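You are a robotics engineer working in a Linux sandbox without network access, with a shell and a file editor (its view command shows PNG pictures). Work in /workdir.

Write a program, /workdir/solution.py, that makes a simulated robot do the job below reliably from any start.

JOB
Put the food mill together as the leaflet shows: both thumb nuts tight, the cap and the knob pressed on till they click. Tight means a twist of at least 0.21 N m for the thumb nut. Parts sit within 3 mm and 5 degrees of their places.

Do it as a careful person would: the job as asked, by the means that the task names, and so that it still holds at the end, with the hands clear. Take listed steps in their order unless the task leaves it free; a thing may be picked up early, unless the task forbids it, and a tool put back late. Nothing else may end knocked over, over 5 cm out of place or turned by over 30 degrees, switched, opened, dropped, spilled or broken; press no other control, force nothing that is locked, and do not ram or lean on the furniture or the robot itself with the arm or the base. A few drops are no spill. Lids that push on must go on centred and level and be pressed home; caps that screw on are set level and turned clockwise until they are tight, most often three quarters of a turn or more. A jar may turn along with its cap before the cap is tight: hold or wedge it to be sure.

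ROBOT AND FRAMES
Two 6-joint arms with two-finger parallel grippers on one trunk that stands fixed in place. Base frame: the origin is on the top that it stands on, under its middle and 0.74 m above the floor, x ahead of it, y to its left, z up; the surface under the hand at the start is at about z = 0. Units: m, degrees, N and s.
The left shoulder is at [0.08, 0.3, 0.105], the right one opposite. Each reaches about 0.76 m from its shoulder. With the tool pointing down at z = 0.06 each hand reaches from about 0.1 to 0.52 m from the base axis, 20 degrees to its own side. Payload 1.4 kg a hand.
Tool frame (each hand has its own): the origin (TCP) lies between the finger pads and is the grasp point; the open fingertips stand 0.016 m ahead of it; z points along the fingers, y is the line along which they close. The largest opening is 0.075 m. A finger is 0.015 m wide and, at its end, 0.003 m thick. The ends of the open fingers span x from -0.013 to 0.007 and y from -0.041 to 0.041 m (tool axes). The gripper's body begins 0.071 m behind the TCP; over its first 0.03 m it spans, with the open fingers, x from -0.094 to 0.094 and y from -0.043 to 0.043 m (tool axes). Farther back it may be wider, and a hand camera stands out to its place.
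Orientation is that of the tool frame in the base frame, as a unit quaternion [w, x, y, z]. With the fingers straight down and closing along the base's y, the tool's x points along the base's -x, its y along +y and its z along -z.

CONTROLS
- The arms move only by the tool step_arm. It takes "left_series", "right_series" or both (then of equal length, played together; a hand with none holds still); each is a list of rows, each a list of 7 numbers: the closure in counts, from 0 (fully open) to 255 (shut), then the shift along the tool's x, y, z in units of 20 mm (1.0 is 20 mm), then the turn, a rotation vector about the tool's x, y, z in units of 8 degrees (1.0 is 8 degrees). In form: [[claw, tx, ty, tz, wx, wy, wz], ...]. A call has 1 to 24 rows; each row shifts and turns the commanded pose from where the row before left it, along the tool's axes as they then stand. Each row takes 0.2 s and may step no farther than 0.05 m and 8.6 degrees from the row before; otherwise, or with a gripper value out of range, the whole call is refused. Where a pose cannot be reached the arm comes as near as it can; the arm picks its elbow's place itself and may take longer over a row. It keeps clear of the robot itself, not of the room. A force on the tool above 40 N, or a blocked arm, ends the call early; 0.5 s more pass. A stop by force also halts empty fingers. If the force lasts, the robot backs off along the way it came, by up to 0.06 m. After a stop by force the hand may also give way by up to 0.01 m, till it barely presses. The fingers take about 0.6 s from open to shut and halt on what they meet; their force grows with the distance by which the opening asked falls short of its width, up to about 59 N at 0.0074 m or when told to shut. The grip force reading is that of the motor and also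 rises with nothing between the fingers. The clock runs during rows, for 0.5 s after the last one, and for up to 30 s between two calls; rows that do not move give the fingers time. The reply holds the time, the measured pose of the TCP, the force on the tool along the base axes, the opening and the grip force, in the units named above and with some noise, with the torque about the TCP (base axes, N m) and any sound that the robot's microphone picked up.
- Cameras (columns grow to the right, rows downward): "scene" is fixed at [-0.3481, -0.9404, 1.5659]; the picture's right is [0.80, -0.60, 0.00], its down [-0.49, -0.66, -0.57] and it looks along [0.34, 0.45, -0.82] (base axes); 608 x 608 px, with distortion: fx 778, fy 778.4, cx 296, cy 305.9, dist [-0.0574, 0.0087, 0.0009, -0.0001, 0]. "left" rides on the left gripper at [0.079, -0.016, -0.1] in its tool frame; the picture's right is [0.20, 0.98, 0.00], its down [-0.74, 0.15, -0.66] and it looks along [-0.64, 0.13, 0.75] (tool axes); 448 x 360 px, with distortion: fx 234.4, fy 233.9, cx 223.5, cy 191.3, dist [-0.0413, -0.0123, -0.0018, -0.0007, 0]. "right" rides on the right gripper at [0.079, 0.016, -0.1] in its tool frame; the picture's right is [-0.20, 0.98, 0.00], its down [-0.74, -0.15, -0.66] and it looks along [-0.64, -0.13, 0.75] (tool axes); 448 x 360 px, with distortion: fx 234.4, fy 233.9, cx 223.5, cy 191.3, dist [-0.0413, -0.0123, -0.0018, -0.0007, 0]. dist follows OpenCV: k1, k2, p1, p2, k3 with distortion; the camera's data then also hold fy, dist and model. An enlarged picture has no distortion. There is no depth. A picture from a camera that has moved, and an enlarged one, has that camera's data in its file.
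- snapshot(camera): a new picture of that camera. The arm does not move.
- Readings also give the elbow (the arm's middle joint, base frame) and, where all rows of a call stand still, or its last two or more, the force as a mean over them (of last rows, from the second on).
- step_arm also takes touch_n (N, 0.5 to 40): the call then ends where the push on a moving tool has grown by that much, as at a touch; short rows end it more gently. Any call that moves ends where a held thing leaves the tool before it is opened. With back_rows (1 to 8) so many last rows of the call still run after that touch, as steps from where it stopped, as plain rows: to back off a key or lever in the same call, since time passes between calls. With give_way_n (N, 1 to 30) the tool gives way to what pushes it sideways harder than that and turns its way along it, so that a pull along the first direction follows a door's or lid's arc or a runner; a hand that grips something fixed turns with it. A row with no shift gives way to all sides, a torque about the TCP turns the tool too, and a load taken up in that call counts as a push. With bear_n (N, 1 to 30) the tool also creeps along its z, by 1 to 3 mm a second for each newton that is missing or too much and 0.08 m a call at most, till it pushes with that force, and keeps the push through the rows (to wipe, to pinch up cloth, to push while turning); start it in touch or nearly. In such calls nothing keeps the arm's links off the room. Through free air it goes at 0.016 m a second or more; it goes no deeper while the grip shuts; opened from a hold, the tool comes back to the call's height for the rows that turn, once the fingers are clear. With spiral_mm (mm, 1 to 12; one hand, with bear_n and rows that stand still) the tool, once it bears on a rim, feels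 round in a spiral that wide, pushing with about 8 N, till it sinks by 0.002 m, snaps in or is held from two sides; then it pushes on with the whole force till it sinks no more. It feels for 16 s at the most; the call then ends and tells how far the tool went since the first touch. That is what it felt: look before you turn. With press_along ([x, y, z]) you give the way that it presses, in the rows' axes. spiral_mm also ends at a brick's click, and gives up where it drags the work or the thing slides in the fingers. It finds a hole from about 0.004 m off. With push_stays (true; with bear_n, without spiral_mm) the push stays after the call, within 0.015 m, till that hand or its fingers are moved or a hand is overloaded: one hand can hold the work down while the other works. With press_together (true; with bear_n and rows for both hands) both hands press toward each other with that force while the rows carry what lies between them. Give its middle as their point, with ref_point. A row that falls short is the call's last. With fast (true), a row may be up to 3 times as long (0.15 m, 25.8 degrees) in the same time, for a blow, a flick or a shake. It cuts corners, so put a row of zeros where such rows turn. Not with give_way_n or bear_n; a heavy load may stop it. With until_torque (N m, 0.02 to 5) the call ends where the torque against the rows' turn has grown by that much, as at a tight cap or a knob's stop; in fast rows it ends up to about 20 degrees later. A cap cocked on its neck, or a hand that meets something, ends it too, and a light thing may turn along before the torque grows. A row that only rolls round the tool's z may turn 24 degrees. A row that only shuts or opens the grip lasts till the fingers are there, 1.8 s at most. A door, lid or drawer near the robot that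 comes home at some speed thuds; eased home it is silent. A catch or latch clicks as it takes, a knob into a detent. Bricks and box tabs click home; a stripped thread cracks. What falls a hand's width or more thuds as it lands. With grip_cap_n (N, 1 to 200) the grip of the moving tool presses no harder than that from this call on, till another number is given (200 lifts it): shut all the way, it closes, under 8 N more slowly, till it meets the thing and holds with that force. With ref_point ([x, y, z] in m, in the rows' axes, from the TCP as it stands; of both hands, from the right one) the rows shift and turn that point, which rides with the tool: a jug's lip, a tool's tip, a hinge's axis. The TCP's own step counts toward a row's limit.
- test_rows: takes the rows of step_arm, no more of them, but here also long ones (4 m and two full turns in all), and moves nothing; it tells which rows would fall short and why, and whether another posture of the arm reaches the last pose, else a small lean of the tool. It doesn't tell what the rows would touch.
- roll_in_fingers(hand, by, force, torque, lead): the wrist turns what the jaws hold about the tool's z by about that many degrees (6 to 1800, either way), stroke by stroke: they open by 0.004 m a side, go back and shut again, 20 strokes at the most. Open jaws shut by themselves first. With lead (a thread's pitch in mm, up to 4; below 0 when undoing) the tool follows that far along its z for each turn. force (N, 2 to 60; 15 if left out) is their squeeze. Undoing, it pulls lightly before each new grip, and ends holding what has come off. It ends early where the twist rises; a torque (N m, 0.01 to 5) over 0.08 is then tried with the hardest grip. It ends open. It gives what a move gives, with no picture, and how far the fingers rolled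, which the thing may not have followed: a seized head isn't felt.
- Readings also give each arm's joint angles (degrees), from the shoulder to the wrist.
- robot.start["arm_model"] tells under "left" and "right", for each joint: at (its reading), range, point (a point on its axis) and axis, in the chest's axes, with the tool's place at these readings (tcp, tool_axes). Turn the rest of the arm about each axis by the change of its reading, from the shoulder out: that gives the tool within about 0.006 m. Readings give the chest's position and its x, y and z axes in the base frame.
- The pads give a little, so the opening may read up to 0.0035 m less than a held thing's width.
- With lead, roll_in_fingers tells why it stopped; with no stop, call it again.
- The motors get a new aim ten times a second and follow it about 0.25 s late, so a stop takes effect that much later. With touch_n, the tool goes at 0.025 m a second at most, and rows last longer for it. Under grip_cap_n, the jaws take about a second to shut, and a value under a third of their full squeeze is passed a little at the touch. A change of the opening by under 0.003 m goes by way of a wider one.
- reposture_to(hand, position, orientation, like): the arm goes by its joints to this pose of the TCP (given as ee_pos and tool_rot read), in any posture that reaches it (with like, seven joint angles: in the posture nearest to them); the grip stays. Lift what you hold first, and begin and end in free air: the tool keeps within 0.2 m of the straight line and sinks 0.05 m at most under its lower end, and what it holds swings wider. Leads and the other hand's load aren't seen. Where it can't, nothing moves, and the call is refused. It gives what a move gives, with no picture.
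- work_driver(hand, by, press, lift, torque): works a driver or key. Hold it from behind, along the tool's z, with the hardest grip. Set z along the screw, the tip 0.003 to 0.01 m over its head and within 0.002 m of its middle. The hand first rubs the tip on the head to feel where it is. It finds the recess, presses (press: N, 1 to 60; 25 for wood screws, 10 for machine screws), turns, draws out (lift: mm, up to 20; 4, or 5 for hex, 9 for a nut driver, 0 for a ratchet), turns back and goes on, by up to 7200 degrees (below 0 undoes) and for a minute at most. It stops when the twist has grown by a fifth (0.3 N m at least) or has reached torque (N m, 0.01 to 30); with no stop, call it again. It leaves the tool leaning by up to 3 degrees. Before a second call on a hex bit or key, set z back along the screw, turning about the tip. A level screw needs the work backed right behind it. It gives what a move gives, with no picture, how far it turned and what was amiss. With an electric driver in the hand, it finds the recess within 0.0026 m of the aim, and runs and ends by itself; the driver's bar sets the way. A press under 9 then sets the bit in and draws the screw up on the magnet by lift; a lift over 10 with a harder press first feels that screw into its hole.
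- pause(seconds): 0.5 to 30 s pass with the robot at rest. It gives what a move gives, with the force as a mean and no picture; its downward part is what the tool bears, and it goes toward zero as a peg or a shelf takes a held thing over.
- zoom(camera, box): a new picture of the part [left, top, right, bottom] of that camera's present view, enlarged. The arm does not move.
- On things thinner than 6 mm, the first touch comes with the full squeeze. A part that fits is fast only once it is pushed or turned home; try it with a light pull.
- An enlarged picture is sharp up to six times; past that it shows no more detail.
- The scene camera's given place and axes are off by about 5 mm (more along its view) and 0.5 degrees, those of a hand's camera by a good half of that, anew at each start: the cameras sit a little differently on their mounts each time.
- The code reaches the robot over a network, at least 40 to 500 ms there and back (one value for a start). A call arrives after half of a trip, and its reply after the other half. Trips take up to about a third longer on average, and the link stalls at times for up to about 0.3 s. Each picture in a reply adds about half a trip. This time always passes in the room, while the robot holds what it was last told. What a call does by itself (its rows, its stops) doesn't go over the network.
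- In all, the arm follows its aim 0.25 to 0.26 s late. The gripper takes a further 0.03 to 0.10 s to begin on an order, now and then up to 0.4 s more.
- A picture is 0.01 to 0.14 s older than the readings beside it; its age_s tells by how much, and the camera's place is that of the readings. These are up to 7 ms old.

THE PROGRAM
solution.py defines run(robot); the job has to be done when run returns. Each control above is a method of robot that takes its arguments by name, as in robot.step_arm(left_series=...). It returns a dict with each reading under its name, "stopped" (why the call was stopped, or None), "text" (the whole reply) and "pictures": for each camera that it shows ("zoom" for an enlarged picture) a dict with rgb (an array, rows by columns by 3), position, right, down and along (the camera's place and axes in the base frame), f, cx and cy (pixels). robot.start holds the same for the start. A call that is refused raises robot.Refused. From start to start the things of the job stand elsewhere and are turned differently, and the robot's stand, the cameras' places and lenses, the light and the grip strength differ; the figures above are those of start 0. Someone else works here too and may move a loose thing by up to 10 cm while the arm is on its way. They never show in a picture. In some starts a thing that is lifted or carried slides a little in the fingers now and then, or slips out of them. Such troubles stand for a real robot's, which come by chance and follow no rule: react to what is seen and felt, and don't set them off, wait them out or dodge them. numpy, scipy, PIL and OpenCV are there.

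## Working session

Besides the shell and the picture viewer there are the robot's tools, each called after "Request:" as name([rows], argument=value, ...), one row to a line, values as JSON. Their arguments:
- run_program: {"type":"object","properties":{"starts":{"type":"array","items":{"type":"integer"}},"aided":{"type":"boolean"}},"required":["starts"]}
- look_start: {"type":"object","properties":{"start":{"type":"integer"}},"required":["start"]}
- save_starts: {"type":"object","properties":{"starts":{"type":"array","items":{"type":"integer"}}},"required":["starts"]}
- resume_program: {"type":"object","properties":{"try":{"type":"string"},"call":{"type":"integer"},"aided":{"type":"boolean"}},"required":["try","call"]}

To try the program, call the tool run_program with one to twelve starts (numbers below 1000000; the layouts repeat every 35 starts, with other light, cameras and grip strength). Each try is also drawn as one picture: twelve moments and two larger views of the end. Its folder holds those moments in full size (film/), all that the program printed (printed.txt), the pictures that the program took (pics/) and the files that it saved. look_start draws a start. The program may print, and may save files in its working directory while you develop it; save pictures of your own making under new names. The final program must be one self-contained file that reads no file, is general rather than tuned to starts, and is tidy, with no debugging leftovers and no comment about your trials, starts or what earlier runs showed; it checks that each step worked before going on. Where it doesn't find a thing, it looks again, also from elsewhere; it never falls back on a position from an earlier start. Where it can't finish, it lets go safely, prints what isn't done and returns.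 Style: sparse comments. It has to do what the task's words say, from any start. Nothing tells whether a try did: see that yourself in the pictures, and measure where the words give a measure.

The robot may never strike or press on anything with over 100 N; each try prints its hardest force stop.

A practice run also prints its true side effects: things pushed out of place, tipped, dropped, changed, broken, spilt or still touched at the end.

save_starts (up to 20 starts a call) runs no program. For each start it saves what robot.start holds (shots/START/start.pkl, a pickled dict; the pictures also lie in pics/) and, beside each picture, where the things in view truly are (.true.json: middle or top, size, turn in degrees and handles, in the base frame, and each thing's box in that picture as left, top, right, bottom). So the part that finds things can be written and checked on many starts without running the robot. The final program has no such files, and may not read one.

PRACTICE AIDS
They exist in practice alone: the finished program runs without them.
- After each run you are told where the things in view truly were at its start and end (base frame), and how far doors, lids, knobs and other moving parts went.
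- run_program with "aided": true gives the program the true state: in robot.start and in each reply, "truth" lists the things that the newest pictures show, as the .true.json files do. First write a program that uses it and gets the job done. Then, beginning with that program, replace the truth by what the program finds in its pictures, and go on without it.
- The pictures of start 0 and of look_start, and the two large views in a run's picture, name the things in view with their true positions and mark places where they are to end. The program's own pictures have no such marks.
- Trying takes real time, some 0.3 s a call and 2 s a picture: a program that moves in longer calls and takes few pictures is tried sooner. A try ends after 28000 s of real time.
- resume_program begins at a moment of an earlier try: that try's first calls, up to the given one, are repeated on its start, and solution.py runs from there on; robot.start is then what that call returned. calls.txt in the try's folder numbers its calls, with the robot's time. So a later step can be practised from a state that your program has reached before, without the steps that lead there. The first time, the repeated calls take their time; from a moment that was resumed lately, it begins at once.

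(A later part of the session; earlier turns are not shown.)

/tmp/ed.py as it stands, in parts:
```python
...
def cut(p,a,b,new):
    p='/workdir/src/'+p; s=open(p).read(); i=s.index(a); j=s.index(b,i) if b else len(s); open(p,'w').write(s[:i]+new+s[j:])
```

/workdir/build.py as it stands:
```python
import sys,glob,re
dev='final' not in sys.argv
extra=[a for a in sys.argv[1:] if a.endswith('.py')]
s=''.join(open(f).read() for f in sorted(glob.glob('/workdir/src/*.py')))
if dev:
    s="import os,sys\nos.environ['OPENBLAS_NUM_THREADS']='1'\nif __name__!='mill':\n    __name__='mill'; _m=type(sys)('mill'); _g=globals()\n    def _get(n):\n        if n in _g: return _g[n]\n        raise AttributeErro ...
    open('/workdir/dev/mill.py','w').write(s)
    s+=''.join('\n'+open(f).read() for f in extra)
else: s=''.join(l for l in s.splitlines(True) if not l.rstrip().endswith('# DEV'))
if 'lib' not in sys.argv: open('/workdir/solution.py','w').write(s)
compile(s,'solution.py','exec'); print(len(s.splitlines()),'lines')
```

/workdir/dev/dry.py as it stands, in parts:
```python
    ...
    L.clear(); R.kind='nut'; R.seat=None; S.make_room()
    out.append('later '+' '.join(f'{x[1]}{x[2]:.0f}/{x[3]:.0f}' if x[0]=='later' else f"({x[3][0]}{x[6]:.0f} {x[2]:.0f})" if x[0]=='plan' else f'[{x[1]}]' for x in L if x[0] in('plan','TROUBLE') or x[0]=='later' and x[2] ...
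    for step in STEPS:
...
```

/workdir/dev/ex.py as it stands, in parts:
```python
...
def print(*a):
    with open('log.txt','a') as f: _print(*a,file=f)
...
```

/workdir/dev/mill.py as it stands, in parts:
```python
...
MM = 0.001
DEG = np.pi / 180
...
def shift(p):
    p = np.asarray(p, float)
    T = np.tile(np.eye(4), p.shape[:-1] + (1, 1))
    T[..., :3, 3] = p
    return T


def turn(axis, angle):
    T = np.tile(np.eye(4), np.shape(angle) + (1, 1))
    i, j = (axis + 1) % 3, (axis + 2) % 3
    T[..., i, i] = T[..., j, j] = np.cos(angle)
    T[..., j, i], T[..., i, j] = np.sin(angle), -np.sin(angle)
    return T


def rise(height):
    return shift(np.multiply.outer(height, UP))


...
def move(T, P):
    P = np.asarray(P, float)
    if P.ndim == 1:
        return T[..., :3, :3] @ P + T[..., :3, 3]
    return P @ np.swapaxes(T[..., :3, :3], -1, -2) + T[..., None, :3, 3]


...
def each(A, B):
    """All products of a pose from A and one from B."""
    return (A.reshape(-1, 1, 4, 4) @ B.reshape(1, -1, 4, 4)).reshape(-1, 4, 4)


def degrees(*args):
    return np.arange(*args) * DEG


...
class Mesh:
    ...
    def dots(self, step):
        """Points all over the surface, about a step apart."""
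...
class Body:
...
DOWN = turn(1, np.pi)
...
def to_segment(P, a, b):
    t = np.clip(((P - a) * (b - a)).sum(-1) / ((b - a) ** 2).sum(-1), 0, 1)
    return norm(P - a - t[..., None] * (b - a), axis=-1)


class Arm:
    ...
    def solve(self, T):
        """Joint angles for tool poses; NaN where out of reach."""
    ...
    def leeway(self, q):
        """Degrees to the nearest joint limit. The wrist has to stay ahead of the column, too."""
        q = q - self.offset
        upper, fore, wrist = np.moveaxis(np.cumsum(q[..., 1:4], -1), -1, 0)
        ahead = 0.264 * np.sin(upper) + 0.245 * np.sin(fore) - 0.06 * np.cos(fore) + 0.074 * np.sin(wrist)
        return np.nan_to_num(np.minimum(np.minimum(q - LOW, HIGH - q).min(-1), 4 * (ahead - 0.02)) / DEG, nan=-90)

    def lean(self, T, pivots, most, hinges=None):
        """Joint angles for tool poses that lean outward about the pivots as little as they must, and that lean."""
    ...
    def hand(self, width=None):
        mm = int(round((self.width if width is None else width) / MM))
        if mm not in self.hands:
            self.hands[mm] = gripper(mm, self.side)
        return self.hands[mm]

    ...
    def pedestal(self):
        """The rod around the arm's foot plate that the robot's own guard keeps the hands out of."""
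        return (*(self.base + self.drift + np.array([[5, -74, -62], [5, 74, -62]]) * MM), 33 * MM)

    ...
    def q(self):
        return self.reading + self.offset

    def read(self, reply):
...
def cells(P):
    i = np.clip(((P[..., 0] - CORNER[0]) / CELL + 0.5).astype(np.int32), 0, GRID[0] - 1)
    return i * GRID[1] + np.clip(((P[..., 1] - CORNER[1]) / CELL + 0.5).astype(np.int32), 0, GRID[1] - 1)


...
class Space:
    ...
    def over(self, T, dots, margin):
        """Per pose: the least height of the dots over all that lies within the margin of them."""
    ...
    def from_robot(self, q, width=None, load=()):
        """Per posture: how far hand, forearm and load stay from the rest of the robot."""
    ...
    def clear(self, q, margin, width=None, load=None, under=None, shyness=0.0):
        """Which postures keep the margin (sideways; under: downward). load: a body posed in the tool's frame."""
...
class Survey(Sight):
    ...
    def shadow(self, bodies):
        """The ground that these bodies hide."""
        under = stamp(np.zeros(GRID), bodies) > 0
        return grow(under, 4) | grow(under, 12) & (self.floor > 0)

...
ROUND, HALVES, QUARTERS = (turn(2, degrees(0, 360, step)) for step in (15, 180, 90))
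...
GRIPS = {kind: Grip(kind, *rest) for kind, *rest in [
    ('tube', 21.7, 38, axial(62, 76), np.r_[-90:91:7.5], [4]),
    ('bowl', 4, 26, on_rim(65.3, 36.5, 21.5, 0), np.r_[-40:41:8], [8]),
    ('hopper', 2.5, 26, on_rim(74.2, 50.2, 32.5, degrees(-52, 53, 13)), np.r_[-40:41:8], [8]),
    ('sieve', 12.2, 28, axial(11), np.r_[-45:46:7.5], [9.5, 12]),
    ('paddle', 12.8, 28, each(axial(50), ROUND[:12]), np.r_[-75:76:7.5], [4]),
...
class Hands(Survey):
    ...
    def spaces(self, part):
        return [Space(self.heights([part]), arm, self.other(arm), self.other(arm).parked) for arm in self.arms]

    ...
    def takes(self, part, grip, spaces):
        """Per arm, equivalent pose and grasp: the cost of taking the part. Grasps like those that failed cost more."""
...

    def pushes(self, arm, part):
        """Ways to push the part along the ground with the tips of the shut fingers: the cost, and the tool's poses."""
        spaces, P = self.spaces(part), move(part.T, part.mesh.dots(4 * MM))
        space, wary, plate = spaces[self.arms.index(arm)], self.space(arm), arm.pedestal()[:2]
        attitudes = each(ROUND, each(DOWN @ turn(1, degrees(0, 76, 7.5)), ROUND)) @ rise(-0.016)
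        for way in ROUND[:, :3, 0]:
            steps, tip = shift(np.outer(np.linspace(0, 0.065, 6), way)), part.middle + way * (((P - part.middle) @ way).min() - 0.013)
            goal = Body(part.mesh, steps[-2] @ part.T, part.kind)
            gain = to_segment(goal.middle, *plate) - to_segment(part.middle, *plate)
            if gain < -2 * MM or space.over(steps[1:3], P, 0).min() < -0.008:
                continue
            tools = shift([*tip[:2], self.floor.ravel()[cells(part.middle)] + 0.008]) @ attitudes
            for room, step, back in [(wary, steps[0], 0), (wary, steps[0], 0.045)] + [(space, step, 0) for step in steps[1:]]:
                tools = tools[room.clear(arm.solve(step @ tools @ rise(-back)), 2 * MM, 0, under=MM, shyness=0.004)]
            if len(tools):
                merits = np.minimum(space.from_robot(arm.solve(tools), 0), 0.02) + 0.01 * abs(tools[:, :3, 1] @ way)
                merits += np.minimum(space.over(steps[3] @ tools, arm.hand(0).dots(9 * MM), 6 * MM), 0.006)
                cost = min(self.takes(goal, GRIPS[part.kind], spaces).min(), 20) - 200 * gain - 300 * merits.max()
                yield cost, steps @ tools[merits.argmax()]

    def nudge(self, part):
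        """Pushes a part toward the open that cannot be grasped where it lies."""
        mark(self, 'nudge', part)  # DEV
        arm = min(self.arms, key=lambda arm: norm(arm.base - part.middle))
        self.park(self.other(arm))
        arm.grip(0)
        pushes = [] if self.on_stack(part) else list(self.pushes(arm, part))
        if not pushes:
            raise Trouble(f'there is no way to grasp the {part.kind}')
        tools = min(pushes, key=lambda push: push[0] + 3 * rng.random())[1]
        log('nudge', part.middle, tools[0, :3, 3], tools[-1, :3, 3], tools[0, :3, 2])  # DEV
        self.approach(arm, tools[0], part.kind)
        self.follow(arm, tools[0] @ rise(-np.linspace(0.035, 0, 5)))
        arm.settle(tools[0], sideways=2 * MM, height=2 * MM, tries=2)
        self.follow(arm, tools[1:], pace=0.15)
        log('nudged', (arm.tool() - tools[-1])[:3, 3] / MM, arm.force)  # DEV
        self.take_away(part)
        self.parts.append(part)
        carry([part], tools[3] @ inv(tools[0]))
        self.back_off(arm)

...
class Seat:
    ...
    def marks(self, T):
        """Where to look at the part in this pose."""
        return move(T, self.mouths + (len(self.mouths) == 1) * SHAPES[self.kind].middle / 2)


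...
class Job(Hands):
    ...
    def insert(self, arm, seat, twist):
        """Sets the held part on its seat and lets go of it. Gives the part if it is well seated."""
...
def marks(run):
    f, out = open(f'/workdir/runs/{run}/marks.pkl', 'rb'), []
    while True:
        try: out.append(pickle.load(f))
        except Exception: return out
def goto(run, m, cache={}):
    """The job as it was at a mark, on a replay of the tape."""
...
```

```bash
cd /workdir; cat > /tmp/near4.py <<'E'
import sys; sys.path.insert(0,'/workdir/dev')
import mill
from mill import *
np.set_printoptions(precision=1, suppress=True, linewidth=200)
run='025_start120'; M=marks(run)
mill.log=lambda *a:None
S,(part,*_)=goto(run,[m for m in M if m[1]=='inspect'][0]); arm=S.arms[1]
S.unseen=np.where(S.shadow([part]),S.floor,S.unseen); S.squeeze=part.middle
sp=S.spaces(part)[1]
A=each(ROUND, each(DOWN @ turn(1, degrees(0, 76, 7.5)), ROUND)) @ rise(-0.016)
B=each(turn(2,degrees(0,360,10)), each(DOWN @ turn(1, degrees(0, 76, 5)), turn(2,degrees(0,360,10)))) @ rise(-0.016)
for z in (0.008,0.014,0.02):
 for y in (-0.27,-0.30,-0.328,-0.355):
  line=f'z {z} y {y}: '
  for x in (0.10,0.108,0.115,0.123,0.13):
    T=shift([x,y,z])@B; q=arm.solve(T); k=np.flatnonzero(arm.leeway(q)>.3)
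    g=sp.from_robot(q[k],0.0); k0=k[g>0]; k4=k[g>0.004]
    f=sp.clear(q[k0],2*MM,0,under=MM,shyness=0.0)
    line+=f' {x}: {len(k0)}/{len(k4)}/{f.sum()}/{sp.clear(q[k4],2*MM,0,under=MM,shyness=0.004).sum()}'
  print(line,flush=True)
E
timeout 560 python /tmp/near4.py
```

```text
z 0.008 y -0.27:  0.1: 1439/1073/11/1 0.108: 1875/1580/42/14 0.115: 2255/1947/131/65 0.123: 2714/2363/265/152 0.13: 3102/2762/407/271
z 0.008 y -0.3:  0.1: 0/0/0/0 0.108: 1689/1058/10/0 0.115: 2072/1761/36/9 0.123: 2454/2122/108/57 0.13: 2814/2454/221/142
z 0.008 y -0.328:  0.1: 1409/1005/3/0 0.108: 1835/1566/15/5 0.115: 2207/1898/60/29 0.123: 2651/2310/168/95 0.13: 3022/2685/251/161
z 0.008 y -0.355:  0.1: 1799/1445/24/7 0.108: 2362/1972/121/48 0.115: 2847/2441/251/144 0.123: 3384/2950/386/241 0.13: 3878/3369/519/288
z 0.014 y -0.27:  0.1: 1353/884/13/0 0.108: 1798/1504/80/25 0.115: 2184/1879/178/94 0.123: 2657/2300/364/230 0.13: 3044/2688/520/369
z 0.014 y -0.3:  0.1: 0/0/0/0 0.108: 1600/962/15/0 0.115: 2006/1709/65/19 0.123: 2421/2085/170/97 0.13: 2782/2422/299/207
z 0.014 y -0.328:  0.1: 1324/833/6/0 0.108: 1781/1494/31/15 0.115: 2162/1821/84/44 0.123: 2590/2247/208/115 0.13: 2979/2608/313/197
z 0.014 y -0.355:  0.1: 1658/987/44/3 0.108: 2227/1845/167/79 0.115: 2744/2339/308/174 0.123: 3332/2864/463/299 0.13: 3793/3312/572/366
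z 0.02 y -0.27:  0.1: 1056/2/17/0 0.108: 1737/1412/152/60 0.115: 2121/1801/277/164 0.123: 2583/2244/476/328 0.13: 2984/2619/668/494
z 0.02 y -0.3:  0.1: 0/0/0/0 0.108: 1533/911/35/13 0.115: 1917/1645/110/64 0.123: 2346/2016/247/154 0.13: 2725/2370/393/283
z 0.02 y -0.328:  0.1: 1072/3/2/0 0.108: 1725/1405/53/28 0.115: 2116/1766/127/68 0.123: 2530/2205/263/157 0.13: 2924/2560/389/257
z 0.02 y -0.355:  0.1: 1043/0/15/0 0.108: 2134/1601/221/79 0.115: 2663/2255/382/232 0.123: 3268/2795/537/353 0.13: 3752/3253/663/434
```

```bash
cd /workdir; cat > /tmp/e6.py <<'E'
exec(open('/tmp/ed.py').read())
cut('85_hands.py',"    def pushes(self","    def nudge(self",'''    def pushes(self, arm, part):
        """Ways to push the part along the ground with the tips of the shut fingers: the cost, and the tool's poses."""
        spaces, P = self.spaces(part), move(part.T, part.mesh.dots(4 * MM))
        space, wary, plate = spaces[self.arms.index(arm)], self.space(arm), arm.pedestal()[:2]
        attitudes = each(ROUND, each(DOWN @ turn(1, degrees(0, 76, 5)), ROUND)) @ rise(-0.016)
        middle = np.r_[part.middle[:2], self.floor.ravel()[cells(part.middle)] + 0.011]
        for way in ROUND[:, :3, 0]:
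            steps = shift(np.outer(np.linspace(0, 0.048, 5), way))
            goal = Body(part.mesh, steps[-1] @ part.T, part.kind)
            gain = to_segment(goal.middle, *plate) - to_segment(part.middle, *plate)
            if gain < -2 * MM or space.over(steps[1:3], P, 0).min() < -0.008:
                continue
            tools = shift(middle + way * (((P - middle) @ way).min() - 0.011)) @ attitudes
            for room, step in [(wary, steps[0])] + [(space, step) for step in steps[1:]]:
                tools = tools[room.clear(arm.solve(step @ tools), 2 * MM, 0, under=MM, shyness=MM)]
            behind = tools @ rise(-0.045)
            tools = tools[wary.clear(arm.lean(behind, behind[:, :3, 3], 20)[0], 2 * MM, 0, under=MM)]
            if len(tools):
                merits = np.minimum(space.from_robot(arm.solve(tools), 0), 0.02) + 0.01 * abs(tools[:, :3, 1] @ way)
                merits += np.minimum(space.over(steps[3] @ tools, arm.hand(0).dots(9 * MM), 6 * MM), 0.006)
                cost = min(self.takes(goal, GRIPS[part.kind], spaces).min(), 20) - 200 * gain - 300 * merits.max()
                yield cost, steps @ tools[merits.argmax()]

''')
E
python /tmp/e6.py; python build.py lib; cat > /tmp/near3.py <<'E'
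import sys; sys.path.insert(0,'/workdir/dev')
import mill
from mill import *
np.set_printoptions(precision=2, suppress=True, linewidth=200)
run='025_start120'; M=marks(run)
mill.log=lambda *a:None
for name,m in (('early',[m for m in M if m[1]=='inspect'][0]),):
  S,(part,*_)=goto(run,m); arm=S.arms[1]
  S.unseen=np.where(S.shadow([part]),S.floor,S.unseen)
  for x,y in ((.108,-.328),(.115,-.328),(.123,-.328),(.14,-.328),(.15,-.328),(.108,-.3),(.115,-.3),(.15,-.3),(.108,-.27),(.115,-.27),(.108,-.36),(.15,-.36),(.108,-.39)):
    part.T=shift([x,y,0.0]); S.squeeze=part.middle; S.shunned=[]; t=time.time()
    P=list(S.pushes(arm,part)); P.sort(key=lambda p:p[0])
    print(name,x,y,len(P),'t %.0f'%(time.time()-t),[(round(float(c),1),round(float(np.arctan2(*(T[-1]-T[0])[1::-1,3])/DEG))) for c,T in P[:5]], P[0][1][0,:3,2] if P else '', arm.solve(P[0][1][0])/DEG if P else '',flush=True)
E
timeout 560 python /tmp/near3.py
```

```text
2785 lines
early 0.108 -0.328 0 t 2 []  
early 0.115 -0.328 0 t 2 []  
early 0.123 -0.328 2 t 2 [(2.6, -90), (8.8, 45)] [-0.45 -0.45 -0.77] [ 16.4    1.24 142.32  72.82  17.92  67.33]
early 0.14 -0.328 5 t 1 [(-2.0, -90), (10.9, -60), (11.1, 60), (11.6, -75), (11.7, 75)] [-0.55  0.15 -0.82] [  4.13   0.47 139.69  73.32 -10.83 -74.14]
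early 0.15 -0.328 2 t 1 [(2.6, -90), (12.7, 90)] [-0.48  0.13 -0.87] [  5.29  -3.17 139.94  71.67  -9.98 -72.25]
early 0.108 -0.3 0 t 2 []  
early 0.115 -0.3 1 t 2 [(16.2, -90)] [-0.62  0.17 -0.77] [ 12.53   1.26 142.36  73.03 -17.28 -68.24]
early 0.15 -0.3 2 t 1 [(-1.8, 90), (11.0, -90)] [-0.25 -0.43 -0.87] [ 10.78  -9.09 143.96  65.79  22.25  44.88]
early 0.108 -0.27 0 t 2 []  
early 0.115 -0.27 4 t 3 [(-3.4, 75), (-2.2, 90), (12.5, -90), (12.7, -75)] [-0.41 -0.11 -0.91] [  4.88  -9.72 147.36  67.02   4.26  20.81]
early 0.108 -0.36 1 t 2 [(-1.8, -105)] [-0.3   0.3  -0.91] [-28.58  -9.23 145.04  68.28  -6.86 -45.04]
early 0.15 -0.36 2 t 1 [(0.5, -90), (10.2, 90)] [-0.48 -0.13 -0.87] [  9.93  -1.16 141.32  69.74   2.53 -64.4 ]
early 0.108 -0.39 8 t 3 [(-8.9, -105), (-8.1, -135), (-7.8, -120), (-0.4, 15), (6.4, 45)] [-0.62 -0.17 -0.77] [-26.32  -6.88 143.43  75.67  25.11 101.04]
```

```bash
cd /workdir; sed -i "s/f'{x\[1\]}{x\[2\]:.0f}\/{x\[3\]:.0f}'/f'{x[1]}{x[2]:.0f}'/" dev/dry.py; python build.py; time timeout 500 python -u dev/dry.py 39 120 122 71 68 2>&1 | tail -20 | cut -c1-250
```

```text
2785 lines
39 cpu 18 t 1232 calls 502 pics 250 rep 54 later  nut:r30>r0sr30 cap:r135>r53>r8
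120 cpu 36 t 1419 calls 565 pics 264 rep 62 later nutinf nutinf (r8 11) knob:r120>l68m>r23 cap:r142m>l75>r8
122 cpu 13 t 1260 calls 508 pics 260 rep 55 later nutinf capinf nutinf (r8 10) capinf (r15 13)
71 cpu 9 t 1093 calls 438 pics 215 rep 46 later 
68 cpu 25 t 1238 calls 500 pics 258 rep 53 later  cap:r180m>r180>r142m>r60>r15
real	1m43.547s
user	1m43.020s
sys	0m0.365s
```

```bash
cd /workdir; ls; wc -c src/*; cat build.py; ls runs | tail -15
```

```text
build.py
dev
mont.py
pics
runs
shots
solution.py
src
start0
t1.py
t2.py
tab.py
  2604 src/10_geo.py
  7419 src/20_shapes.py
 15460 src/30_vision.py
 13099 src/40_arm.py
  8093 src/50_space.py
 13004 src/60_sight.py
 21002 src/70_survey.py
  6590 src/80_grips.py
 26439 src/85_hands.py
 27528 src/90_job.py
141238 total
import sys,glob,re
dev='final' not in sys.argv
extra=[a for a in sys.argv[1:] if a.endswith('.py')]
s=''.join(open(f).read() for f in sorted(glob.glob('/workdir/src/*.py')))
if dev:
    s="import os,sys\nos.environ['OPENBLAS_NUM_THREADS']='1'\nif __name__!='mill':\n    __name__='mill'; _m=type(sys)('mill'); _g=globals()\n    def _get(n):\n        if n in _g: return _g[n]\n        raise AttributeError(n)\n    _m.__getattr__=_get; sys.modules['mill']=_m\n"+s+'\n\n'+open('/workdir/dev/hooks.py').read()
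    open('/workdir/dev/mill.py','w').write(s)
    s+=''.join('\n'+open(f).read() for f in extra)
else: s=''.join(l for l in s.splitlines(True) if not l.rstrip().endswith('# DEV'))
if 'lib' not in sys.argv: open('/workdir/solution.py','w').write(s)
compile(s,'solution.py','exec'); print(len(s.splitlines()),'lines')
024_start37
024_start45
024_start51
025_start120
025_start122
025_start38
025_start39
025_start40
025_start41
025_start43
025_start44
025_start64
025_start65
025_start68
025_start71
```

```bash
cd /workdir; cat src/90_job.py
```

```text
# ---------------------------------------------------------------- the job

class Seat:
    """Where a part goes (mm): its place on the host, how far it slides on, how high over the seat it is clear of all."""

    def __init__(self, job, kind, host, x, z, travel, clear, sight):
        self.job, self.kind, self.host_kind, self.place = job, kind, host, shift([x * MM, 0, z * MM])
        self.travel, self.clear, self.sight = travel * MM, clear * MM, sight * MM
        self.turns = {'hopper': HALVES, 'bridge': HALVES, 'paddle': QUARTERS, 'crank': HALVES}.get(kind, ROUND)
        self.lean = 2 if kind == 'nut' else 8                                           # degrees, while it enters
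        self.wobble = (9 if kind in ('nut', 'crank') else 4.5) * DEG                    # till it is fastened
        self.wiggle = {'hopper': 1.2, 'bridge': 1.2, 'crank': 31}.get(kind, 0) * DEG    # helps it on
        self.slack = (8 if kind in ('crank', 'bridge') else 3.5) * MM                   # from this height it drops home
        xs = [-ROD_X, ROD_X] if kind in ('hopper', 'bridge') else [0]
        self.mouths = np.array([[x, 0, 56 * (kind == 'hopper')] for x in xs]) * MM

    def host(self):
        return next(b for b in [self.job.foot] + self.job.mounted if b.kind == self.host_kind)

    def frame(self):
        """The crank goes along the bridge, which bears it when the knob is pressed on; the paddle turns to suit."""
        T = self.host().T @ self.place
        return self.job.squared(T) if self.kind == 'crank' else T

    def marks(self, T):
        """Where to look at the part in this pose."""
        return move(T, self.mouths + (len(self.mouths) == 1) * SHAPES[self.kind].middle / 2)


# In the leaflet's order. The knob goes before the cap, which the crank could lever off while the knob is pressed on.
STEPS = [('tube', 'foot', -ROD_X, 28.5, 124.7, 140, 55), ('tube', 'foot', ROD_X, 28.5, 124.7, 140, 55),
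         ('bowl', 'foot', 0, 29.2, 9, 31, 125), ('hopper', 'foot', 0, 68.7, 28.5, 45, 55),
         ('sieve', 'hopper', 0, 3, 12, 70, 95), ('paddle', 'sieve', 0, 3, 20.5, 68, 95),
         ('bush', 'paddle', 0, 25.3, 62, 74, 55), ('bridge', 'foot', 0, 127.2, 26, 46, 55),
         ('nut', 'foot', -ROD_X, 137.4, 15.8, 31, 45), ('nut', 'foot', ROD_X, 137.4, 15.8, 31, 45),
         ('crank', 'paddle', 0, 65, 22.4, 35, 75), ('knob', 'crank', 62.4, 10.9, 20, 33, 50),
         ('cap', 'paddle', 0, 76, 11.4, 26, 45)]
NUT_PLAY = 8 * MM       # a nut drops freely to this height over its seat; there the thread begins
CAPTURE = 1.3 * MM      # from how far beside its guide a hole still finds it


class Job(Hands):
    home = None         # where the scene camera last saw the foot
    retakes = 2         # how often a step that has come undone may be done again

    def squared(self, T):
        """This pose, turned about its own axis till it is in line with the foot."""
        return T @ turn(2, np.arctan2(*(self.foot.T[:3, 0] @ T[:3, 1::-1])))

    def find_stack(self):
        """Fits the stack to the scene camera's picture, in case it has been pushed or moved."""
        stack, others = self.stack(), self.standing() + [self.held(arm) for arm in self.loads]
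        self.home = self.foot.T if self.home is None else self.home
        carry(stack, self.home @ inv(self.foot.T))
        view, fits = self.zoom(None, self.foot.middle, 0.24), []
        for widely in (False, True) if view and Outline(view, self.foot, others).share > 0.25 else ():
            if widely:
                poses, shifts = self.home @ turn(2, degrees(-60, 61, 2.5)), lattice(0.12, 3 * MM)
                score = votes(view, FOOT, poses, shifts, 3 * MM, view.mask(view.obstacles(())))
                m, k = np.unravel_index(score.argmax(), score.shape)
                carry(stack, shift(shifts[k]) @ poses[m] @ inv(self.foot.T))
            level = loose(stack, self.foot.middle, [3, 3, 0.01], [0.01, 0.01, 2])
            fits.append((agreement(align([(view, b) for b in stack], [level], (5, 3, 1.5), others)) - 0.15 * widely, self.foot.T))
            if fits[-1][0] > 0.55:
                break
        fit, T = max(fits + [(0.4, self.home)], key=lambda found: found[0])
        log('stack', [round(f, 2) for f, _ in fits], (T - self.home)[:2, 3] / MM, rotvec(T @ inv(self.home))[2] / DEG)  # DEV
        if norm((T - self.home)[:3, 3]) > 5 * MM:
            carry(stack, self.home @ inv(self.foot.T))
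            self.unseen = np.where(self.shadow(stack), self.floor, self.unseen)
        carry(stack, T @ inv(self.foot.T))
        self.home = T

    def watch(self, arm, seat, scatter=0.0):
        """Brings this arm's camera to where it has the seat in view, from another side than the working hand's."""
        worker, marks = self.other(arm), seat.marks(seat.frame() @ rise(seat.travel))
        point = marks.mean(0) + UP * max(0.12 - marks[0, 2], 0) * (seat.kind != 'bowl')
        space = Space(stamp(self.heights(), [self.held(a) for a in self.loads]), arm, worker)
        q, cameras = self.outlooks(arm, space, point, 0.24, 0.62, 0.13)
        rays, own = cameras[:, :3, 3] - point, (worker.tool() @ worker.lens)[:3, 3] - point
        slope = 45 if seat.kind in ('sieve', 'paddle', 'bowl') else 68
        costs = (4 * norm(rays, axis=1) + 2 * abs(angle(rays, UP) - slope * DEG) - np.sin(angle(rays, own))
                 + 40 * np.maximum(0.07 - space.from_robot(q), 0) + 0.4 * travel_time(arm, q)
                 + scatter * (angle(rays, (arm.tool() @ arm.lens)[:3, 3] - point) < 20 * DEG))
        order = np.argsort(costs)[:30]
        blocked = [1 - np.mean([self.open_to(cameras[k], mark, 0.015, arm) for mark in marks]) for k in order]
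        any(self.go(arm, q[k], space) for k in order[np.argsort(costs[order] + 3 * np.array(blocked))][:4])

    def measure(self, arm, part, seat):
        """Fits part and stack, as this arm has them, to enlarged pictures from all cameras. Gives how well the part fits."""
        mark(self, 'measure', arm, part, seat)  # DEV
        stack, marks, others = self.stack(), seat.marks(part.T), self.standing([part]) + [part]
        own, *foreign = [list(filter(None, [self.zoom(eye, spot, seat.sight) for spot in marks]))
                         for eye in (arm, self.other(arm), None)]
        foreign = list(filter(None, foreign))
        own += [self.snap(arm)] if not own or not foreign or part.mesh.radius > 0.06 else []
        views, holding, before = sum(foreign, own), arm in self.loads, part.T
        carry(stack + [part] * (not holding), best_step(stack, own, others, lattice(7 * MM, 0.75 * MM), MM))
        for group in foreign:
            carry(group, self.foot.T @ inv(self.home))
            shifts = lattice((6 if group[0].arm else 3) * MM, 0.75 * MM) @ group[0].T[:3, :3].T
            step = best_step(stack, group, others, shifts, MM)
            carry(group, inv(step))
        if holding:
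            freedoms = [self.find_in_hand(arm, part, views, others)]
        else:
            tilts = part.T @ leaning(np.arange(4) * min(6, 0.3 / part.mesh.radius), min(6, 0.3 / part.mesh.radius)) @ inv(part.T)
            shifts = lattice(6 * MM, 1.2 * MM, np.arange(-2, 11) * 1.2 * MM)
            find_spin(part, views, 24)
            carry([part], best_step([part], views, others, shifts, 1.4 * MM, tilts))
            find_spin(part, views, 24)
            freedoms = [loose([part], part.T[:3, 3], 2, 2)]
        freedoms += [loose(group, group[0].T[:3, 3], 1.5, 0.3) for group in foreign]
        freedoms.append(loose(stack, np.mean(marks, 0), [2, 2, 1], [0.15, 0.15, 1]))
        if seat.host_kind in ('sieve', 'paddle', 'crank'):
            if seat.kind == 'knob':
                find_spin(seat.host(), views, 24)
            freedoms.append(loose([seat.host()], seat.host().T[:3, 3], [0.5, 0.5, 0.3], [1, 1, 6]))
        outlines = align([(v, b) for v in views for b in stack + [part]], freedoms, (3, 1.8, 1), others, count=150)
        fit, backdrop = (agreement([o for o in outlines if (o.body is part) == wanted]) for wanted in (True, False))
        log('measure', part.kind, [len(g) for g in [own] + foreign], float(fit), float(backdrop), 'moved', (part.T - before)[:3, 3] / MM, rotvec(inv(arm.tool()) @ part.T @ inv(before) @ arm.tool()) / DEG, 'st', np.round((self.foot.T - self.home)[:3, 3] / MM, 1))  # DEV
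        keep_fit(views, stack + [part], others, 'measure')  # DEV
        if holding:
            if backdrop < 0.3 or fit < 0.22:
                raise Trouble(f'the {part.kind} or the mill is not where it should be')
            self.loads[arm].T = inv(arm.tool()) @ part.T
            bowl = [o for o in outlines if o.body is stack[-1] and o.body.kind == 'bowl']       # loose till the hopper is on
            if self.retakes and sum(map(len, bowl)) > 60 and agreement(bowl) < 0.4:
                self.retakes, self.last_seen['bowl'] = self.retakes - 1, self.mounted.pop().middle
                raise Trouble('the bowl is no longer on its seat')
        return fit

    def course(self, arm, seat, twist, heights, nudges=np.eye(4)):
        """The postures in which the held part is at these heights over its seat."""
        poses = seat.frame() @ rise(np.atleast_1d(heights)) @ nudges @ twist
        hinges = poses[:, :3, 0] if seat.kind == 'bridge' else None
        q, _ = arm.lean(poses @ inv(self.loads[arm].T), move(poses, seat.mouths.mean(0)), 25, hinges)
        reached = np.isfinite(q).all(1)
        if reached.mean() < (1 if nudges.ndim == 2 else 0.4):
            raise Trouble(f'the seat of the {seat.kind} is out of reach')
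        return q[reached]

    def offset(self, seat, part):
        """How far the part's holes are beside their axes at most, and how high they are over the seat."""
        P = move(inv(seat.frame()) @ part.T, seat.mouths)
        return min(norm((P - seat.mouths * way)[:, :2], axis=1).max() for way in (1, -1)), (P - seat.mouths)[:, 2]

    def height(self, arm, seat):
        return self.offset(seat, self.held(arm))[1].max()

    def slide(self, arm, seat, twist, height, pace=0.15):
        now = self.offset(seat, self.held(arm))[1].mean()
        arm.glide(self.course(arm, seat, twist, np.linspace(now, height, int(abs(now - height) / (4 * MM)) + 2)[1:]), pace)
        return self.height(arm, seat)

    def centre(self, arm, seat, twist, height, sideways, tries):
        tool = arm.tool(self.course(arm, seat, twist, height)[0])
        return arm.settle(tool, move(self.loads[arm].T, seat.mouths), sideways, 2 * MM, tries)

    def hover(self, arm, seat, twist):
        self.find_stack()
        if not self.go(arm, self.course(arm, seat, twist, seat.clear)[0]):
            raise Trouble(f'there is no free way to the seat of the {seat.kind}')
        self.watch(self.other(arm), seat)
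        self.measure(arm, self.held(arm), seat)
        self.slide(arm, seat, twist, seat.travel + 8 * MM, 0.25)
        checkpoint(self, 'hover_' + seat.kind, arm, seat, twist)  # DEV

    def line_up(self, arm, seat, twist):
        """Brings the held part just over its guide."""
        error = 0.0
        arm.anchor()
        for attempt in range(4):
            self.measure(arm, self.held(arm), seat)
            beside, heights = self.offset(seat, self.held(arm))
            if heights.min() < seat.travel + 5 * MM and max(beside, error) > 2.5 * MM:
                self.lift(arm, seat.travel + 11 * MM - heights.min())
                self.centre(arm, seat, twist, seat.travel + 9 * MM, 1.5 * MM, 2)
            error = self.centre(arm, seat, twist, seat.travel + 4 * MM, 0.6 * MM, 4)
            log('line up', beside / MM, (heights - seat.travel) / MM, 'settled', error / MM)  # DEV
            if beside < 4 * MM and error < (1.5 + attempt / 2) * MM:
                return
        raise Trouble(f'the {seat.kind} cannot be lined up with its seat')

    def rub(self, arm, seat, twist, height, reach):
        """Bears lightly on the held part and draws it to and fro across its guide; gives its height."""
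        phase = np.linspace(0, 1, 24)
        across = turn(2, np.pi * (phase + 2 * rng.random()))[:, :3, 0] * reach * np.sin(7 * np.pi * phase)[:, None]
        nudges = shift(across) @ turn(2, seat.wiggle * np.sin(4 * np.pi * phase))
        arm.trace(self.course(arm, seat, twist, height - 7 * MM, nudges))
        log('rubbed', height / MM, self.height(arm, seat) / MM, self.offset(seat, self.held(arm))[0] / MM, arm.force)  # DEV
        return self.height(arm, seat)

    def sidestep(self, seat, twist, misses):
        """The slightly shifted pose that is likeliest to find the guide, given where the holes have missed it."""
        nudges = shift(rng.normal(0, 1.3 * MM, (500, 3)) * [1, 1, 0]) @ turn(2, rng.normal(0, 0.5 * DEG, 500))
        spots = move(nudges @ twist, seat.mouths)

        def near(others):
            return norm((others[:, None] - spots)[..., :2], axis=-1).max(-1) < CAPTURE

        return nudges[(near(spots) @ 0.15 ** near(np.array(misses)).sum(0)).argmax()] @ twist

    def descend(self, arm, seat, twist, bottom):
        """Slides the held part down its guide. Where it catches, it is rubbed, or raised and tried a little to one side."""
        height, snag, aim, misses = seat.travel, np.inf, twist, []
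        while height > bottom + 2 * MM:
            goal = max(height - max(8 * MM, 0.8 * (seat.travel - height) * (height < snag - 3 * MM)), bottom - 4 * MM)
            height = self.slide(arm, seat, aim, goal, 0.08 if height > min(seat.travel, snag) - 4 * MM else 0.15)
            holes = move(inv(seat.frame()) @ self.held(arm).T, seat.mouths)
            log('slid', goal / MM, height / MM, np.round(holes[:, :2].ravel() / MM, 1), arm.force)  # DEV
            if height > max(goal + 4.5 * MM, bottom + 2 * MM):
                snag, misses = min(snag, height), misses * int(height > snag - 3 * MM) + [holes]
                if len(misses) > (6 if height > bottom + seat.slack + MM else 1):
                    break
                arm.relax()
                if seat.wiggle and len(misses) % 2:
                    height = self.rub(arm, seat, aim, height, (3.5 + len(misses) / 2) * MM)
                else:
                    aim = self.sidestep(seat, twist, misses)
                    self.slide(arm, seat, aim, height + 4 * MM)
                    self.centre(arm, seat, aim, height + 2.5 * MM, 0.5 * MM, 3)
                    log('pecked', height / MM, np.round(aim[:2, 3] / MM, 1), np.round(move(inv(seat.frame()) @ self.held(arm).T, seat.mouths)[0] / MM, 1))  # DEV
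            elif height > bottom + 6 * MM:
                self.centre(arm, seat, aim, self.offset(seat, self.held(arm))[1].mean(), MM, 1)
        return height

    def lower(self, arm, seat, twist, bottom=0.0):
        for attempt in range(3):
            self.line_up(arm, seat, twist)
            height = self.descend(arm, seat, twist, bottom)
            if height > bottom + 3 * MM or seat.kind == 'nut':
                self.measure(arm, self.held(arm), seat)
                height = self.height(arm, seat)
                log('reached', height / MM)  # DEV
            if height < bottom + seat.slack:
                return
            self.slide(arm, seat, twist, seat.travel + 6 * MM, 0.2)
            self.watch(self.other(arm), seat, 2)
        raise Trouble(f'the {seat.kind} does not go down onto its seat')

    def clicked(self):
        return bool(self.sounds) and self.sounds[-1] != 'pop'

    def press_on(self, arm, seat, twist):
        """Presses harder step by step. Each step also makes up for the tilt by which the soft joints have given way."""
        self.sounds.clear()
        self.lower(arm, seat, twist, seat.travel - 8 * MM)
        for _ in range(12):
            if not self.clicked() and arm.force[2] < 22:
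                goal = self.course(arm, seat, twist, self.height(arm, seat) - 6 * MM)[0]
                arm.send(np.linspace(arm.aim, arm.aim + goal - arm.q, 5)[1:])
                log('pressed', self.height(arm, seat) / MM, rotvec(inv(arm.tool(goal)) @ arm.tool()) / DEG, arm.force)  # DEV
        arm.relax()
        if not self.clicked():
            raise Trouble(f'the {seat.kind} does not click home')

    def seated(self, arm, seat, part, bottom=0.0):
        """Looks, if in doubt also from another side, whether the part is down on its seat."""
        for attempt in range(2):
            if attempt:
                self.watch(self.other(arm), seat, 2)
            fit = self.measure(arm, part, seat)
            beside, heights = self.offset(seat, part)
            tilt = angle(part.T[:3, 2], self.foot.T[:3, 2])
            log('seated?', seat.kind, float(fit), beside / MM, heights / MM, float(tilt / DEG))  # DEV
            if fit > 0.3 and beside < 4 * MM and -6 * MM < heights.max() - bottom < 3 * MM and tilt < seat.wobble:
                return True
        return False

    def insert(self, arm, seat, twist):
        """Sets the held part on its seat and lets go of it. Gives the part if it is well seated."""
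        self.hover(arm, seat, twist)
        pressed, bottom = seat.kind in ('cap', 'knob'), NUT_PLAY * (seat.kind == 'nut')
        if pressed:
            self.press_on(arm, seat, twist)
        else:
            self.lower(arm, seat, twist, bottom)
        part = self.let_go(arm)
        if not (self.clicked() if pressed else self.seated(arm, seat, part, bottom)):
            raise Trouble(f'the {seat.kind} is not well seated')
        if part.kind in ('tube', 'hopper', 'bridge'):       # the rods hold these closer to their seats than pictures tell
            part.T = seat.frame() @ twist
        if part.kind not in UNROUND:
            part.T = self.squared(part.T)
        self.mounted.append(part)
        return part

    def drop_load(self, arm, seat):
        """Notes where a part that left the fingers is likely to be, and draws the hand away."""
        part = self.held(arm)
        del self.loads[arm]
        self.last_seen[part.kind] = part.middle
        mark(self, 'drop_load', arm, part)  # DEV
        arm.grip(part.grip.opening)
        self.lift(arm, max(self.clearance(part), 0.03))
        beside, heights = self.offset(seat, part) if seat else (1, None)
        ground = self.floor.ravel()[cells(part.middle)]
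        carry([part], rise(-heights.mean() if beside < 0.012 else ground - move(part.T, part.mesh.points)[:, 2].min()))
        self.parts.append(part)

    def recover(self, seat, twist, keep):
        """Draws the hands away from the mill. A part that is still held is kept or laid aside."""
        for arm in list(self.loads):
            try:
                if not self.loads[arm].grip.holds(arm.width):
                    raise Slip
                if twist is not None:
                    beside, heights = self.offset(seat, self.held(arm))
                    if beside < 0.04 and heights.min() < seat.clear - 3 * MM:
                        self.lift(arm, seat.clear - heights.min())
                self.park(self.other(arm))
                if keep:
                    self.park(arm)
                else:
                    self.lay_aside(arm)
            except Slip:
                self.drop_load(arm, seat)

    def mount(self, seat):
        """Fetches a part and sets it on its seat. Gives it, or None if the step before has come undone."""
        part, twist, troubles, upset, fresh, step, self.shunned = None, None, 0, False, True, len(self.mounted), []
        for attempt in range(16):
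            try:
                if len(self.mounted) < step:
                    return self.recover(seat, twist, False)
                if upset:
                    self.recover(seat, twist, fresh and twist is not None)
                upset, fresh = False, not self.loads
                if fresh:
                    twist = None
                    part = self.locate(seat.kind, lambda b: norm(b.middle - seat.frame()[:3, 3]) - self.on_stack(b),
                                       0.45 if troubles < 4 else 0.58)
                    if part is None:
                        break
                    plan = self.fetch(part, seat, troubles / 2)
                    if plan is None:
                        continue
                    twist = plan.goal
                return self.insert(plan.arm, seat, twist)
            except SETBACKS as trouble:
                log('TROUBLE', trouble, '' if isinstance(trouble, Trouble) else 'CRASH ' + __import__('traceback').format_exc())  # DEV
                upset, troubles = True, troubles + 1
        self.recover(seat, twist, False)
        raise Trouble(f'the {seat.kind} ' + ('could not be put on' if part else 'is not to be found'))

    def stroke(self, arm, seat, nut, raised=0.0):
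        """The longest run of postures in which this hand turns clockwise about the nut."""
        space, runs = Space(self.heights([nut]), arm, self.other(arm), self.other(arm).parked), [(0, np.zeros((0, 6)))]
        for pitch in (0, -6, 6, -12, -18):
            grasp = rise(0.0125 + raised) @ DOWN @ turn(1, pitch * DEG) @ rise(-0.011)
            q = arm.solve(seat.frame() @ turn(2, degrees(360, -361, -7.5)) @ grasp)
            ok = arm.leeway(q) > 3
            ok[ok] = space.clear(q[ok], 2 * MM, 0.05, under=0) & (space.from_robot(q[ok]) > 0.015)
            runs += [(b - a - abs(pitch) / 2, q[a:b]) for a, b in np.flatnonzero(np.diff(np.r_[0, ok, 0])).reshape(-1, 2)]
        return max(runs, key=lambda run: run[0])[1]

    def grip_nut(self, arm, path, at, force):
        """Opens, goes back to this posture of the stroke and grips."""
        arm.grip(0.05)
        arm.anchor()
        now = abs(path - arm.q).max(1).argmin()
        if now != at:
            arm.glide(path[np.linspace(now, at, abs(now - at) + 1).astype(int)[1:]], 2.7, fast=True)
        arm.settle(arm.tool(path[at]), sideways=1.5 * MM, height=2 * MM, tries=3)
        arm.grip(0, grip_cap_n=force)
        if not GRIPS['nut'].holds(arm.width):
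            raise Trouble('the fingers missed the nut')

    def tighten(self, arm, seat, path):
        """Turns on in small steps with a hard grip, till the wrist's lag and its torque both show a firm twist."""
        self.grip_nut(arm, path, len(path) // 3, 200)
        start, axis = arm.tool(), seat.frame()
        for turned in degrees(3, 31, 2.5):
            arm.trace(np.array([arm.solve(spin(-turned * axis[:3, 2], axis[:3, 3]) @ start)] * 3))
            lag = abs(arm.aim - arm.reading)[5]
            log('tighten', turned / DEG, lag / DEG, arm.moment[2], true('nut'))  # DEV
            if lag > 3.5 * DEG and arm.moment[2] > 0.5 or lag > 4.8 * DEG:
                arm.relax()
                return True
        return False

    def screw_down(self, seat, nut):
        """Runs the nut down stroke by stroke and tightens it."""
        for attempt in range(4):
            self.find_stack()
            arm = max(self.arms, key=lambda a: len(self.stroke(a, seat, nut)) - 10 * norm((a.base - nut.middle)[:2]))
            try:
                path, tight = self.stroke(arm, seat, nut), False
                if len(path) < 6:
                    raise Trouble('no hand can turn the nut')
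                self.park(self.other(arm))
                arm.grip(0.05)
                self.approach(arm, arm.tool(path[len(path) // 2]), 'nut')
                self.measure(arm, nut, seat)
                path = max(self.stroke(arm, seat, nut, attempt * 1.3 * MM), path[:6], key=len)
                path = path[attempt * len(path) // 8:]
                log('stroke', arm.name, len(path))  # DEV
                self.follow(arm, arm.tool(path[len(path) // 2]) @ rise(-np.linspace(0.035, 0, 5)))
                for _ in range(420 // len(path)):
                    self.grip_nut(arm, path, 0, 15)
                    reply = arm.glide(path[1:], 2.7, fast=True, until_torque=0.15)
                    log('turned', np.round((inv(seat.frame()) @ arm.tool())[:3, 3] / MM, 1), arm.moment[2], true('nut'))  # DEV
                    tight = reply['stopped'] and self.tighten(arm, seat, path)
                    if tight:
                        break
            except Trouble as trouble:
                log('TROUBLE', trouble)  # DEV
            arm.grip(0.05, grip_cap_n=200)
            self.back_off(arm)
            if tight:
                carry([nut], seat.frame() @ rise(MM) @ inv(nut.T))
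                if self.seated(arm, seat, nut):
                    return
        raise Trouble('a thumb nut is not tight')

    def shut_in(self, part):
        """Whether the part is a small one that will be hard to take once the mill has grown beside it."""
        if part.kind not in ('bush', 'nut', 'knob', 'cap') or norm((part.middle - self.foot.middle)[:2]) > 0.2:
            return False
        mill = [Body(SHAPES[kind], self.foot.T @ shift([x * MM, 0, z * MM])) for kind, host, x, z, *_ in STEPS if host == 'foot']
        parts, self.parts, self.squeeze = self.parts, self.parts + mill, part.middle
        cost = self.takes(part, GRIPS[part.kind], self.spaces(part)).min()
        self.parts, self.squeeze = parts, None
        log('later', part.kind, float(cost))  # DEV
        return cost > 12

    def make_room(self):
        """Moves such parts into the open beforehand."""
        for kind, place in [(part.kind, part.middle) for part in self.parts if self.shut_in(part)]:
            self.shunned = []
            for attempt in range(7):
                try:
                    part = self.locate(kind, lambda b: norm(b.middle - place), 0.45)
                    if part is None or not self.shut_in(part):
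                        break
                    self.fetch(part, None, attempt / 3)
                except SETBACKS as trouble:
                    log('TROUBLE', trouble, '' if isinstance(trouble, Trouble) else 'CRASH ' + __import__('traceback').format_exc())  # DEV
                    self.recover(None, None, False)

    def assemble(self):
        self.get_bearings()
        log('parts', *[f'{b.kind}{b.middle}' for b in self.parts])  # DEV
        checkpoint(self, 'step_')  # DEV
        self.make_room()
        while len(self.mounted) < len(STEPS):
            self.do(Seat(self, *STEPS[len(self.mounted)]))

    def do(self, seat):
        checkpoint(self, f'step{len(self.mounted)}')  # DEV
        log('=== step', len(self.mounted), seat.kind)  # DEV
        part = self.mount(seat)
        if seat.kind == 'nut':
            self.screw_down(seat, part)
        log('TRUE', true(seat.kind))  # DEV

    def stand_clear(self):
        """Lays down whatever is held and draws both arms back."""
        for arm in self.arms:
            for action in ([self.lay_aside] if arm in self.loads else []) + [self.park]:
                try:
                    action(arm)
                except Trouble as trouble:
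                    print(f'While standing clear: {trouble}.')


def run(robot):
    robot = Tape(robot)  # DEV
    job = Job(robot)
    try:
        job.assemble()
    except (*SETBACKS, robot.Refused) as trouble:
        left = [step[0] for step in STEPS[len(job.mounted):]]
        print(f'Not done: {trouble}. Parts still to be put on: {", ".join(left) or "none"}.')
        log('GAVE UP', trouble, '' if isinstance(trouble, Trouble) else 'CRASH ' + __import__('traceback').format_exc())  # DEV
    except Exception:  # DEV
        import traceback; log(traceback.format_exc()); print('FAILED')  # DEV
    else:
        print('The food mill is put together.')
    job.stand_clear()
    log('END')  # DEV
```

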